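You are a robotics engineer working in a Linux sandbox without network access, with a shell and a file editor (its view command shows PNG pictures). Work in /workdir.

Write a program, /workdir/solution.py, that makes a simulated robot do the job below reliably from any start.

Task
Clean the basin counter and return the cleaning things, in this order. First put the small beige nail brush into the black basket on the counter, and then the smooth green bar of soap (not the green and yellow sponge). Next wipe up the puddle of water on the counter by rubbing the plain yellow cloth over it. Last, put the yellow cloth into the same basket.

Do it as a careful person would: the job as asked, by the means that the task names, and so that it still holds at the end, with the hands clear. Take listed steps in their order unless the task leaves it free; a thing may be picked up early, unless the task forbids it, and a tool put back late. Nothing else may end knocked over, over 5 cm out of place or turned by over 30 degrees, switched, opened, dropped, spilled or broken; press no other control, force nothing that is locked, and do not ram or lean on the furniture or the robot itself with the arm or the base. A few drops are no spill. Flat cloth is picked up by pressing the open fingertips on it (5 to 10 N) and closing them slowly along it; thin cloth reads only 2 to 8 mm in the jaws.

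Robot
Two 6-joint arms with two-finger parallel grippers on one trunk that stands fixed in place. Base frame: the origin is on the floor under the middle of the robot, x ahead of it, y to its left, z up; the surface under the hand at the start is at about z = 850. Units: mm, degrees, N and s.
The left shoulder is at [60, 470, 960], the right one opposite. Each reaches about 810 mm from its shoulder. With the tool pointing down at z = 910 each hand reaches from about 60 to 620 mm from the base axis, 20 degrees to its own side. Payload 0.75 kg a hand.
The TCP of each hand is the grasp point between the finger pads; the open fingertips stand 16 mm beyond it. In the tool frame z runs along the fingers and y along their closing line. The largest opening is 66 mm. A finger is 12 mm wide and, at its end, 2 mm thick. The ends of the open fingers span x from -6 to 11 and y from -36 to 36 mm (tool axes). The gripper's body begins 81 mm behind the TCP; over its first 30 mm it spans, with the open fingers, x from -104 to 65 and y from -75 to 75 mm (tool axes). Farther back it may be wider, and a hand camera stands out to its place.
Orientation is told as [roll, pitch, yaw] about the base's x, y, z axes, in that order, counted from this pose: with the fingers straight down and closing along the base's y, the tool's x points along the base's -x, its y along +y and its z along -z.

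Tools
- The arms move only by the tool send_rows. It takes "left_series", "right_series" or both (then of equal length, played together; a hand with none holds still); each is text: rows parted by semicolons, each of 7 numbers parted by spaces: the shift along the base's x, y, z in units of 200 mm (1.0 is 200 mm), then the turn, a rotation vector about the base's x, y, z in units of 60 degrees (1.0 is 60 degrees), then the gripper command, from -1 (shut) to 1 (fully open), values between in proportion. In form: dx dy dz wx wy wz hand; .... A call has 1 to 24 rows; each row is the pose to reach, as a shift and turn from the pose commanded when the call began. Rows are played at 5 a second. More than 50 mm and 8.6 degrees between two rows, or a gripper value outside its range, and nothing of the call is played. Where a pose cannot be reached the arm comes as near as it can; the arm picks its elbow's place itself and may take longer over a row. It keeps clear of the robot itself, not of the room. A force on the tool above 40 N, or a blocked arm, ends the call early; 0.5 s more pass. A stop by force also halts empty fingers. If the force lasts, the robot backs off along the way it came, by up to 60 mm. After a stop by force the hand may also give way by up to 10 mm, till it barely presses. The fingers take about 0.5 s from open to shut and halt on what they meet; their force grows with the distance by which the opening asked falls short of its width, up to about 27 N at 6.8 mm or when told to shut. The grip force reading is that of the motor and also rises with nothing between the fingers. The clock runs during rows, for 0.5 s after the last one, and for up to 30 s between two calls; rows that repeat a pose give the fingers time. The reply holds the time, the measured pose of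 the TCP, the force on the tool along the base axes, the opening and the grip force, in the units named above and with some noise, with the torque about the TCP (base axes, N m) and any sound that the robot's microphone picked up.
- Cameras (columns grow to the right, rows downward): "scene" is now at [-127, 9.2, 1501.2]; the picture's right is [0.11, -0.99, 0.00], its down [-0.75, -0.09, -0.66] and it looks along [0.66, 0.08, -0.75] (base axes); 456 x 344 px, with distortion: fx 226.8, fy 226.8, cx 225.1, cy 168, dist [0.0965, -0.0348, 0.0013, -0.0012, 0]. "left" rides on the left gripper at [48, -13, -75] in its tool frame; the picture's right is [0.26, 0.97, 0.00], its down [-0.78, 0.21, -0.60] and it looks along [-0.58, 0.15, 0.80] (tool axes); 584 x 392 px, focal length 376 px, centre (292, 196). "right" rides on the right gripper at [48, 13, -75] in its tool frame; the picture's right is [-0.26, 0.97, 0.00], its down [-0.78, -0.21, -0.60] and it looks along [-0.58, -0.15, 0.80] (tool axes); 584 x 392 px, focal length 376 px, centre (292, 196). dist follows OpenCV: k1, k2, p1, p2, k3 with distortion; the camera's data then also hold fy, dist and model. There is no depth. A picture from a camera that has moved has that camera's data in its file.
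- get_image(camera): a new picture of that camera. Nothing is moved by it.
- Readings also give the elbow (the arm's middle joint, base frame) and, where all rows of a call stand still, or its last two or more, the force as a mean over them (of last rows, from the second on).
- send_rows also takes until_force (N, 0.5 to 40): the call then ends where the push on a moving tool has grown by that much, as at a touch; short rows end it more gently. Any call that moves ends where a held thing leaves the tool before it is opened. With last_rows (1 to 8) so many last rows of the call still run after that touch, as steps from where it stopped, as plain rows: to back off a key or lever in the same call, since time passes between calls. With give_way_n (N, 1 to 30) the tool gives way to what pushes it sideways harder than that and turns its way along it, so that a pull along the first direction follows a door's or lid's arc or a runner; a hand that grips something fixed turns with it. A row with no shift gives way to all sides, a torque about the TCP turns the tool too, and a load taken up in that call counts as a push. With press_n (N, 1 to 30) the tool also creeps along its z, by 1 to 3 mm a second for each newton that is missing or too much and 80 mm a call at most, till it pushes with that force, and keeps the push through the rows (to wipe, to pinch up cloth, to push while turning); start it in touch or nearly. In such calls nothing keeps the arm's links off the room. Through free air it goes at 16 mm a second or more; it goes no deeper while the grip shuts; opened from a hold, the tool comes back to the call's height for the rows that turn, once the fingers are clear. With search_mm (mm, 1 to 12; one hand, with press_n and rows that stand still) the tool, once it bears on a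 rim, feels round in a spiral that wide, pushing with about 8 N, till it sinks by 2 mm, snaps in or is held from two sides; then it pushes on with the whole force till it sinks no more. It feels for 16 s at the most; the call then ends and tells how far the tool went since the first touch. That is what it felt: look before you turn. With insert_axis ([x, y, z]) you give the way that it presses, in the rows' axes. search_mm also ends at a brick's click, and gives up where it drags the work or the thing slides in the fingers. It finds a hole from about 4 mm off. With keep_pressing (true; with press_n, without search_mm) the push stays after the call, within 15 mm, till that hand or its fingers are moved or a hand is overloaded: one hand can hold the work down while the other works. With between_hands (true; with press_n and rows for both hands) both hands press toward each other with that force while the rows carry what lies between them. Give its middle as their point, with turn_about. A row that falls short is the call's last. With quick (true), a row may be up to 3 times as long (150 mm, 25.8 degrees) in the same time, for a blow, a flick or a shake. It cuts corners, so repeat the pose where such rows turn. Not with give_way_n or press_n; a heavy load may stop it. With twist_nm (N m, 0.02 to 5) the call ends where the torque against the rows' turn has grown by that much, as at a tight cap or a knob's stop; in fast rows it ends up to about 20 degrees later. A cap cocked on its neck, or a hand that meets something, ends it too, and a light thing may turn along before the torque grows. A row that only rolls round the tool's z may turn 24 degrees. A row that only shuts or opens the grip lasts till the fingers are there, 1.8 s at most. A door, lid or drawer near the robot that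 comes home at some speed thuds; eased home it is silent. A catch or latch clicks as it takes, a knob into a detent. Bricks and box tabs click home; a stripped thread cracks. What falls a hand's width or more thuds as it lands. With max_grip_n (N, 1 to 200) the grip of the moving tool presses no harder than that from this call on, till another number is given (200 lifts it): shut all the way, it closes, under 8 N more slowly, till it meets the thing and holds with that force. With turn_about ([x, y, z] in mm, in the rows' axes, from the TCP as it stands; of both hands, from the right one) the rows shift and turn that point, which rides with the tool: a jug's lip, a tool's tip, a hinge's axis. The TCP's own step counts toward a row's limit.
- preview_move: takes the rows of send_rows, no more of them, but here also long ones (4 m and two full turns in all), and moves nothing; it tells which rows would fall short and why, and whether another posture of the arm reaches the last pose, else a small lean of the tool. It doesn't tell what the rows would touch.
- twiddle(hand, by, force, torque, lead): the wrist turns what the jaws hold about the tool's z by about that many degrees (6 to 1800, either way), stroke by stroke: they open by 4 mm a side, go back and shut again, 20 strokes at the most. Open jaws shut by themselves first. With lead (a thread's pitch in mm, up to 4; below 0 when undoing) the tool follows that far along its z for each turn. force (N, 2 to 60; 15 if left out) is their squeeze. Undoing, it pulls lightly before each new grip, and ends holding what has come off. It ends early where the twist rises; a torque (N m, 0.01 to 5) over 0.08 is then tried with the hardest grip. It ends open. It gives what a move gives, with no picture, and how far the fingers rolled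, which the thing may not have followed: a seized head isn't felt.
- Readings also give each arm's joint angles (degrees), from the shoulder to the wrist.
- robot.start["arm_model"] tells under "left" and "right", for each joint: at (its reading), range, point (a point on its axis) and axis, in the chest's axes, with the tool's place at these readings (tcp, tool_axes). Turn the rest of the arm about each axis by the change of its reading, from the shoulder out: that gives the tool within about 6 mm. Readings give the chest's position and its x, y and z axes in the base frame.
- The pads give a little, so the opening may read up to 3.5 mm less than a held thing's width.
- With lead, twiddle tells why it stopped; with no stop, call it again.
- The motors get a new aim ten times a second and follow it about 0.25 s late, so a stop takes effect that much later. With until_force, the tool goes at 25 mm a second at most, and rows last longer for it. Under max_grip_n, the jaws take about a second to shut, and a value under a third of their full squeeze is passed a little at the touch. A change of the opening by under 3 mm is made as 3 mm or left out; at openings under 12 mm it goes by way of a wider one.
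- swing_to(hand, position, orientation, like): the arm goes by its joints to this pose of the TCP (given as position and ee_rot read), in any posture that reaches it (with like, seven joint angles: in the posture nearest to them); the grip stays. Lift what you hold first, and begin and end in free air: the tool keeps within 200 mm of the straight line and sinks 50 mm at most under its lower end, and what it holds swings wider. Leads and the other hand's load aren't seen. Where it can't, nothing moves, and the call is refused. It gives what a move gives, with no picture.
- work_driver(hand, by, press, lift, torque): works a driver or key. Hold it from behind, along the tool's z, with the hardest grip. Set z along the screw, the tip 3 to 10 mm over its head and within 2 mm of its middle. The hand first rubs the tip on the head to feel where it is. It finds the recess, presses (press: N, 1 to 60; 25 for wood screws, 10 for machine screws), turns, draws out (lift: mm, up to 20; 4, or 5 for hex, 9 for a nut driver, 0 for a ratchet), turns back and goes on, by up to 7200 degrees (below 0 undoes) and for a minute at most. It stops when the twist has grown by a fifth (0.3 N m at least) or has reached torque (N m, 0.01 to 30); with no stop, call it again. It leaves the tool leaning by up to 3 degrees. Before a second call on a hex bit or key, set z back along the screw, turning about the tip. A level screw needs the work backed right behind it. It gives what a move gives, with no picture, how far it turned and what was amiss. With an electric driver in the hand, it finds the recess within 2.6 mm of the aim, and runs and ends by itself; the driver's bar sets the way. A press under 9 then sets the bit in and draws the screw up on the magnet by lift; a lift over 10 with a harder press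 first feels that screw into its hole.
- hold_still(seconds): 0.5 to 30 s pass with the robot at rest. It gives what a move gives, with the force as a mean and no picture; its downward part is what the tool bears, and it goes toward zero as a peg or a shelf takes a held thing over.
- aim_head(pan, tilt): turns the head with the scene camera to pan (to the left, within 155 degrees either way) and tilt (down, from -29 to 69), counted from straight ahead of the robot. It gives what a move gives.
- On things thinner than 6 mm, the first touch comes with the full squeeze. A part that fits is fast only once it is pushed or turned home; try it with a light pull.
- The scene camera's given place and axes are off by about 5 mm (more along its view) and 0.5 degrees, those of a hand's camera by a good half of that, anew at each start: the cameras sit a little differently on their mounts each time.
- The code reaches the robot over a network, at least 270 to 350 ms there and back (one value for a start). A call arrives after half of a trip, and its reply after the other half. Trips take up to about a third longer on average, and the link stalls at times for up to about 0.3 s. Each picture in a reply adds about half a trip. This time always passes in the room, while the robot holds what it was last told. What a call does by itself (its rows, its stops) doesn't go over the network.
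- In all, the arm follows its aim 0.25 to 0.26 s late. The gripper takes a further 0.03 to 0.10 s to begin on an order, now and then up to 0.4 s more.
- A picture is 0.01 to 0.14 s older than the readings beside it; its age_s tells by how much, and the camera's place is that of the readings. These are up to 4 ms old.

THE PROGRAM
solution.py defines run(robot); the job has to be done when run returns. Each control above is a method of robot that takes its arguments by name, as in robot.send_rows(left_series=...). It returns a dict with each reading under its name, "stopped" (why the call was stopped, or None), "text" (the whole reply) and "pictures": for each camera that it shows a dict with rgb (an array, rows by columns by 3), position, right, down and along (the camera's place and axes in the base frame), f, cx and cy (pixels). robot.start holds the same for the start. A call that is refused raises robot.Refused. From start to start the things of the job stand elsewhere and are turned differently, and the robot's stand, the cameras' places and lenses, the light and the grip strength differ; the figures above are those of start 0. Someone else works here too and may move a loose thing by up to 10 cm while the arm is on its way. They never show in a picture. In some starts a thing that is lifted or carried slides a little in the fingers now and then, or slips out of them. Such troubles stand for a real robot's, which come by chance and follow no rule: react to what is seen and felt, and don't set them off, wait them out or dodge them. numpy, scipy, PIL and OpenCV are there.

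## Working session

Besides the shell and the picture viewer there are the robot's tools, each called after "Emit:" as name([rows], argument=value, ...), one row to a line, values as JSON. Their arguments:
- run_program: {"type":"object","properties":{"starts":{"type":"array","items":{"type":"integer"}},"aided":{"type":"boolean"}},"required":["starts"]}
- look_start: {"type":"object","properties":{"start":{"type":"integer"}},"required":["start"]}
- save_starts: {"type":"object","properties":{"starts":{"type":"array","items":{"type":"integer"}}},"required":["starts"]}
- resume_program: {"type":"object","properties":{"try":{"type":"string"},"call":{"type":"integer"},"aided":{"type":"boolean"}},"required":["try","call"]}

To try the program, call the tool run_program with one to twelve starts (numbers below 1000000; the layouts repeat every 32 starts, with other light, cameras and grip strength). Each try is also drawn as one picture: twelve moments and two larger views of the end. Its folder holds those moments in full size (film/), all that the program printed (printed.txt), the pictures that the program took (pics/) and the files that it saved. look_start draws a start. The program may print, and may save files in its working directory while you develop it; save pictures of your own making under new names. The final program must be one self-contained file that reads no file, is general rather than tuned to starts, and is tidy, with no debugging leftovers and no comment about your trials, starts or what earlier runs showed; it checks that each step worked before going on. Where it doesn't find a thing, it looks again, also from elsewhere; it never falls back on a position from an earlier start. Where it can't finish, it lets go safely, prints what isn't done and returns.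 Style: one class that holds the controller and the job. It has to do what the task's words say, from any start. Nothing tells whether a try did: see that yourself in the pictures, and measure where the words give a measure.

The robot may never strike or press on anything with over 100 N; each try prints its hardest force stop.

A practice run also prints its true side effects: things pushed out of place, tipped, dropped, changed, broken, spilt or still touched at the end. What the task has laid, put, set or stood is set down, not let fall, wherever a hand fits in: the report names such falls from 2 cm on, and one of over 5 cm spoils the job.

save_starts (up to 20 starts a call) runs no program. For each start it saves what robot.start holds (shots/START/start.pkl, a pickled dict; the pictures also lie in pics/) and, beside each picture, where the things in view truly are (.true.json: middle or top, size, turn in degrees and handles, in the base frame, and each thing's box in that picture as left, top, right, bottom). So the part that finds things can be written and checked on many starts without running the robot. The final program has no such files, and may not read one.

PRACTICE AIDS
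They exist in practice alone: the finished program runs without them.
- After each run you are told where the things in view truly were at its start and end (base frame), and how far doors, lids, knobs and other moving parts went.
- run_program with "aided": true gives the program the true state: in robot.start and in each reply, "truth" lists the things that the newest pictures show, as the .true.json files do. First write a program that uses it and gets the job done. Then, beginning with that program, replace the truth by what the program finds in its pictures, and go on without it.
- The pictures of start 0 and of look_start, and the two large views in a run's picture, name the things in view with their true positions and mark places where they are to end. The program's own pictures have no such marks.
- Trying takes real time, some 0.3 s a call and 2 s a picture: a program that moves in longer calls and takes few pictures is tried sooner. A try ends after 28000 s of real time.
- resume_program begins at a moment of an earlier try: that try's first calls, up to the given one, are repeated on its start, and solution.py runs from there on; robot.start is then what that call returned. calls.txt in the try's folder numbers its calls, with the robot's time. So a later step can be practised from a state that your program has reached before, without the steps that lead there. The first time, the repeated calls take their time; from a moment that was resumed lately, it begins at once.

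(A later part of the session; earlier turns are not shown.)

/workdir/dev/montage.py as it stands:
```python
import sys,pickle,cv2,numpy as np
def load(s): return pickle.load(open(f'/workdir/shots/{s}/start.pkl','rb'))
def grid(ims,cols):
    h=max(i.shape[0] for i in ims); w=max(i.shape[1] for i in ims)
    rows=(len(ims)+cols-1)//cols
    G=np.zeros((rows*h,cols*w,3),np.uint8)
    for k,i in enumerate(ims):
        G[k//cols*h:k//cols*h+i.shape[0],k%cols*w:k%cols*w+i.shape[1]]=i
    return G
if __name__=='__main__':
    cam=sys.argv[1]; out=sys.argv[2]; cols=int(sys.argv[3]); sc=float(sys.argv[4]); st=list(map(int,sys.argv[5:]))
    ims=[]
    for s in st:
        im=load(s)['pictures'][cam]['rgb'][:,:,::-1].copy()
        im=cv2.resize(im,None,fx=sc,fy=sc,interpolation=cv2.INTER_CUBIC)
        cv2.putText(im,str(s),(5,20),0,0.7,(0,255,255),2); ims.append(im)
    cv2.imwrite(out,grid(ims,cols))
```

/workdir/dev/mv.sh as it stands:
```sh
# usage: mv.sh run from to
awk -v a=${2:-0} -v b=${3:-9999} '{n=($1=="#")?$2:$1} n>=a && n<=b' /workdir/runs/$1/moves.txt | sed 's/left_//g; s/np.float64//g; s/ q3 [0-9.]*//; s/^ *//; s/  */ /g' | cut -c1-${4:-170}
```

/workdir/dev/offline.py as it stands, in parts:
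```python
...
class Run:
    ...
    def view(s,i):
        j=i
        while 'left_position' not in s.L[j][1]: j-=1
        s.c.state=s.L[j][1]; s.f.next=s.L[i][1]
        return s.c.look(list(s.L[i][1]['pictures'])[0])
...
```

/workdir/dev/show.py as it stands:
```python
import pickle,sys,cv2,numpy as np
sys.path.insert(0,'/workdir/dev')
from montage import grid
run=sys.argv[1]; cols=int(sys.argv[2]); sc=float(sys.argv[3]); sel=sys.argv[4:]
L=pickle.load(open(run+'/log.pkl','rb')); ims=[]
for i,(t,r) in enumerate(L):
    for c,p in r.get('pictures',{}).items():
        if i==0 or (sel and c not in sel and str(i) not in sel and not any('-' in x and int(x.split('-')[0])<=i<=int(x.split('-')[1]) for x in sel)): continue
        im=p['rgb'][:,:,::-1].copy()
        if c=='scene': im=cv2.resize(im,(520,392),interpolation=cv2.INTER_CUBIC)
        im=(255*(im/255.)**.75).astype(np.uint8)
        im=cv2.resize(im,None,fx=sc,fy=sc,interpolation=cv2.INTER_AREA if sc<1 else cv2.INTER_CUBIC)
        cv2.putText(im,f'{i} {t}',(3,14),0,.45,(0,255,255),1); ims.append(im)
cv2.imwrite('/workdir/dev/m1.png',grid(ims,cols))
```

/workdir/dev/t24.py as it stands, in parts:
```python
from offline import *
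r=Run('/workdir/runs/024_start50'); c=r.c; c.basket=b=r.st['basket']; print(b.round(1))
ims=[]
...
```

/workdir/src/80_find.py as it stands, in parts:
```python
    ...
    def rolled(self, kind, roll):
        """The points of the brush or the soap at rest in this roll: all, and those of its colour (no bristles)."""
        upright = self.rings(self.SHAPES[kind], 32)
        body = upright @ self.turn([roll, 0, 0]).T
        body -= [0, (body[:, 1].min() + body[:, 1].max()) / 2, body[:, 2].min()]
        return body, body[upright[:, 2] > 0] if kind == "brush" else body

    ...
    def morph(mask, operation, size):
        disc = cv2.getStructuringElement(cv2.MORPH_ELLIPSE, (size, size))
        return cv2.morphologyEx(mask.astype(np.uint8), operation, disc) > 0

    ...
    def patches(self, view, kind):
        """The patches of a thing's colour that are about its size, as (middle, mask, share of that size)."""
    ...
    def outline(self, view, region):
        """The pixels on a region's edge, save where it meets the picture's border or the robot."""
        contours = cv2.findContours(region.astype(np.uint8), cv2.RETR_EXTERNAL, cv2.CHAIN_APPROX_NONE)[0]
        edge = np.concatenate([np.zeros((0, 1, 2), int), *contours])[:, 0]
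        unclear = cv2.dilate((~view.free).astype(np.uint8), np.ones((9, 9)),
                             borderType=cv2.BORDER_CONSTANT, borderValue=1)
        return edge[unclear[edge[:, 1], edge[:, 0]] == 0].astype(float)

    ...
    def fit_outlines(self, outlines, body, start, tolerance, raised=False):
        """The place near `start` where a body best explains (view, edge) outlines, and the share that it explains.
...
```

View /workdir/dev/m1.png

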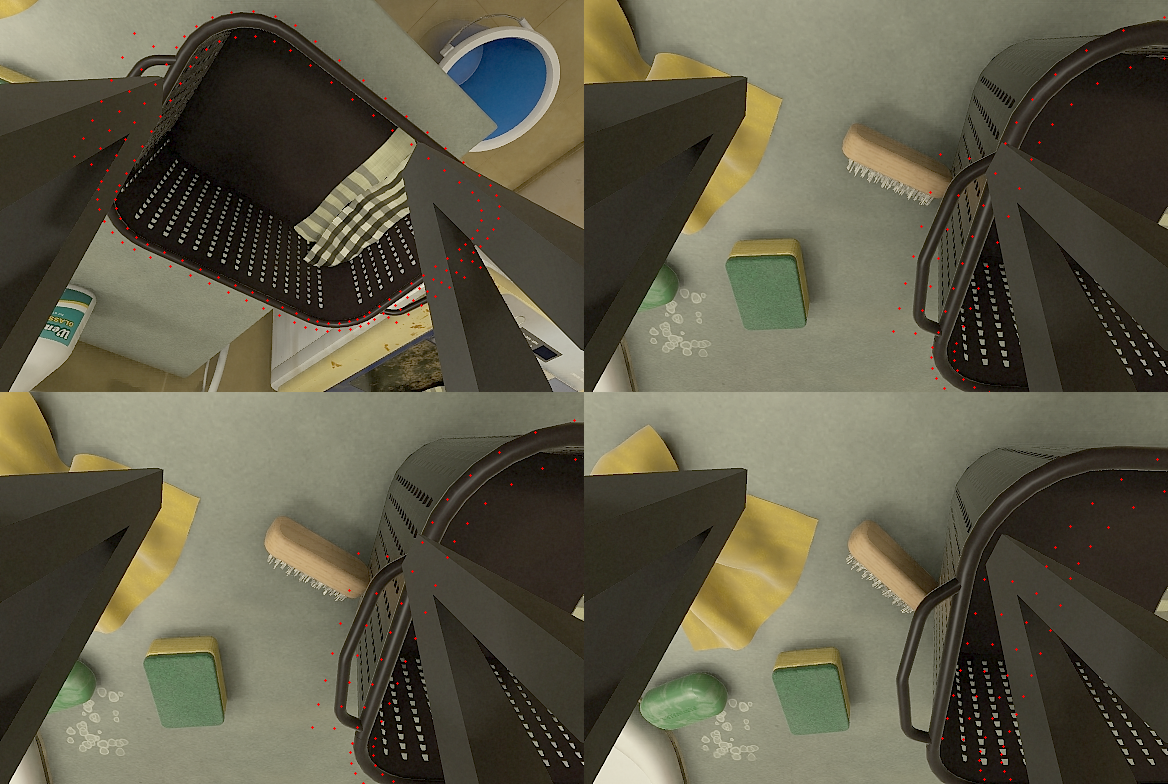

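```bash
cd /workdir; grep -B4 -A8 "cannot get at the cloth" runs/024_start56/moves.txt | sed 's/left_//g; s/np.float64//g; s/ q3 [0-9.]*//; s/^ *//; s/  */ /g' | cut -c1-130; cd dev; cat > t23.py <<'EOF'
from offline import *
r=Run('/workdir/runs/024_start50'); c=r.c; c.basket=r.st['basket']
def outl(v):
    m=max((m for _,m,s in c.patches(v,'brush')),key=lambda m:m.sum()); return v,c.outline(v,c.morph(m,cv2.MORPH_CLOSE,35))
for a,b,x in ((45,50,(414,468,72)),(72,78,(423,437,50)),(88,94,(423,437,50)),(122,128,(423,437,50))):
    o=[outl(r.view(i)) for i in (a,b)]
    print(a,b,[(roll,round(float(c.fit_outlines(o,c.rolled('brush',roll)[1],np.array([x[0],x[1],850,x[2]]),1.0)[1]),2)) for roll in (0,65,75,82,90,100,110)])
EOF
python t23.py; cd ..; n=$(grep "cannot get at the cloth" runs/024_start56/moves.txt | awk '{print $2}'); python dev/show.py runs/024_start56 3 0.7 $((n-4))-$((n+8))
```

```text
121 go<candidates l 280.8 [336.3, 458.1, 1187.7] [3.4, -10.8, -6.0] F [-2.4, -1.4, -9.2] w 64.0 0.0 
123 go<candidates l 284.8 [290.6, 758.2, 1153.8] [4.1, -10.8, 46.9] F [-7.2, -9.9, -8.3] w 64.0 0.1 
125 go<look_at l 288.4 [352.0, 507.1, 1072.8] [3.2, 3.0, 8.7] F [0.0, 1.4, 6.4] w 64.0 0.1 
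127 go<look_at l 290.9 [347.9, 455.7, 1066.9] [3.6, 5.0, -1.2] F [6.9, 1.1, 2.9] w 64.0 0.0 
# 128 MISHAP RuntimeError('the hand cannot get at the cloth')
129 set_jaws<let_go l 293.3 [347.6, 455.6, 1066.8] [3.6, 5.1, -1.2] F [6.5, 0.9, 1.8] w 64.0 0.1 
131 go<candidates l 297.6 [312.4, 133.1, 1119.0] [3.8, -10.8, -56.8] F [-7.0, 13.2, -9.8] w 64.0 0.0 
133 go<candidates l 301.7 [335.0, 460.0, 1191.0] [3.7, -10.3, -6.4] F [-2.3, -0.7, -8.9] w 64.0 0.1 
135 go<candidates l 305.6 [291.2, 759.1, 1152.1] [4.0, -10.8, 47.1] F [-7.1, -10.7, -8.9] w 64.0 0.1 
137 go<look_at l 309.4 [351.2, 506.1, 1075.8] [3.3, 2.9, 8.7] F [-0.1, 2.0, 6.7] w 64.0 0.0 
139 go<look_at l 311.8 [349.1, 451.9, 1068.3] [3.4, 4.4, -1.8] F [3.6, 1.5, 2.4] w 64.0 0.1 
# 140 chosen [451.7 489. 874. ] [ 0. 0. 120.] room [5.] reach 488.0 cost 61.3
141 go<come_in l 317.9 [450.6, 499.2, 1047.5] [-1.4, -3.6, 117.0] F [-14.2, -0.6, -6.1] w 64.0 0.1 
45 50 [(0, 0.52), (65, 0.36), (75, 0.63), (82, 0.61), (90, 0.9), (100, 0.47), (110, 0.44)]
72 78 [(0, 0.5), (65, 0.52), (75, 0.54), (82, 0.67), (90, 0.63), (100, 0.61), (110, 0.81)]
88 94 [(0, 0.43), (65, 0.47), (75, 0.49), (82, 0.55), (90, 0.68), (100, 0.73), (110, 0.62)]
122 128 [(0, 0.37), (65, 0.49), (75, 0.53), (82, 0.51), (90, 0.49), (100, 0.75), (110, 0.67)]
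```

View /workdir/dev/m1.png

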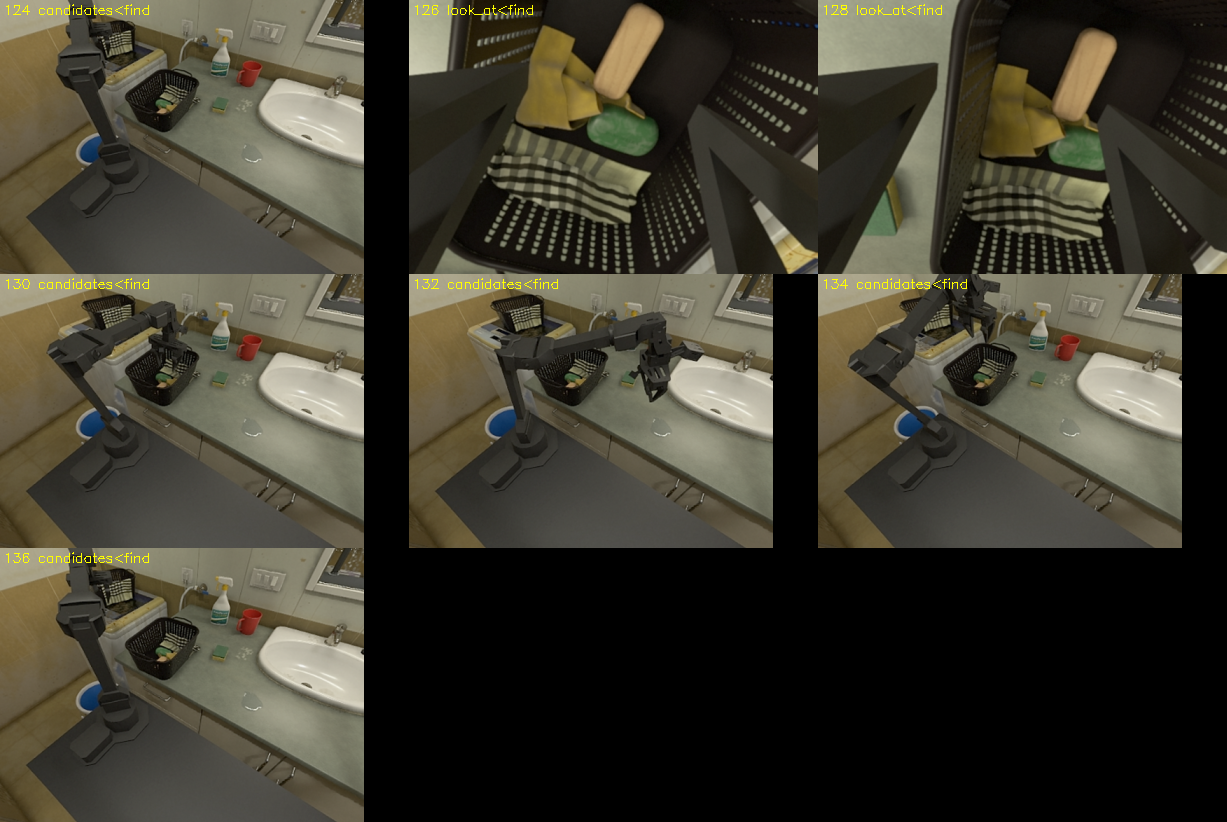

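```bash
cd /workdir; sh dev/mv.sh 024_start56 28 112 120 | grep "#\|pick\|set_jaws" | grep -v "ease\|basket \[" ; python dev/show.py runs/024_start56 4 0.6 28-111
```

```text
# 28 measure brush ([470.5, 337.6, 850.0, -30.4], 0) 1.0 261 0
# 28 chosen [470.1 339.2 873.1] [ 12. 15. -37.] room [22.] reach 579.0 cost 16.0
# 32 measure again [470. 337.6 850. -29.8] 1.0 523
33 set_jaws<straddle l 54.8 [482.4, 332.8, 924.2] [15.0, 15.4, -39.9] F [10.8, -5.5, -3.8] w 53.0 0.2 
40 set_jaws<pick l 68.8 [477.7, 348.2, 872.6] [14.6, 15.8, -40.5] F [-2.1, -0.4, 4.7] w 33.5 33.0 
# 41 chosen [365.6 522.3 880.5] [ 0. 10. 2.] room [27.] reach 472.0 cost -9.3
# 44 basket change 0 4900
53 set_jaws<set_in_basket l 98.3 [367.1, 533.6, 878.7] [2.9, 9.8, -1.8] F [-4.0, 0.9, 2.4] w 53.6 0.0 
55 set_jaws<set_in_basket l 103.7 [397.2, 535.2, 1041.9] [3.5, 11.0, 0.2] F [2.9, 1.2, -0.2] w 65.6 0.1 
# 58 within rim 1.0
# 61 measure soap ([605.6, 190.1, 850.0, 54.5], 0) 0.88 259 0
# 61 chosen [610.7 200.1 873.4] [ -8. -20. 48.] room [148.] reach 580.0 cost 24.4
# 66 measure again [604.9 189.7 850. 55.6] 1.0 382
72 press_and_shut<pick l 139.6 [622.4, 207.4, 875.6] [-7.4, -24.2, 44.7] F [20.7, -14.1, 9.0] w 52.7 31.4 {'press_n': 3}
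# 73 MISHAP RuntimeError('a move was stopped (stopped in row 7 (left hand): the held thing left the tool; the commanded 
75 set_jaws<let_go l 147.2 [550.6, 172.7, 1045.1] [-6.5, -24.5, 46.4] F [20.6, -17.3, 7.7] w 66.0 0.1 
# 78 measure soap ([586.7, 189.2, 850.0, 48.4], 0) 0.79 254 0
# 78 chosen [585. 189. 872.4] [ -8. -10. 48.] room [139.] reach 576.0 cost 29.3
# 84 measure again [587. 188.9 850. 47.9] 1.0 441
90 press_and_shut<pick l 209.2 [601.1, 194.7, 874.3] [-8.9, -13.9, 45.7] F [-2.2, -0.3, 7.5] w 57.8 33.2 {'press_n': 3} 
# 91 chosen [454.2 560.8 882.2] [ -0. -20. 92.] room [20.] reach 487.0 cost 6.5
# 94 basket change 0 4899
104 set_jaws<set_in_basket l 242.0 [458.9, 569.9, 884.8] [0.2, -23.2, 87.3] F [-3.0, 0.1, 2.3] w 64.0 0.1 
107 set_jaws<set_in_basket l 249.0 [459.9, 509.7, 1054.6] [-0.4, -23.9, 89.4] F [4.1, 1.4, -5.5] w 64.0 0.1 
# 110 within rim 1.0
```

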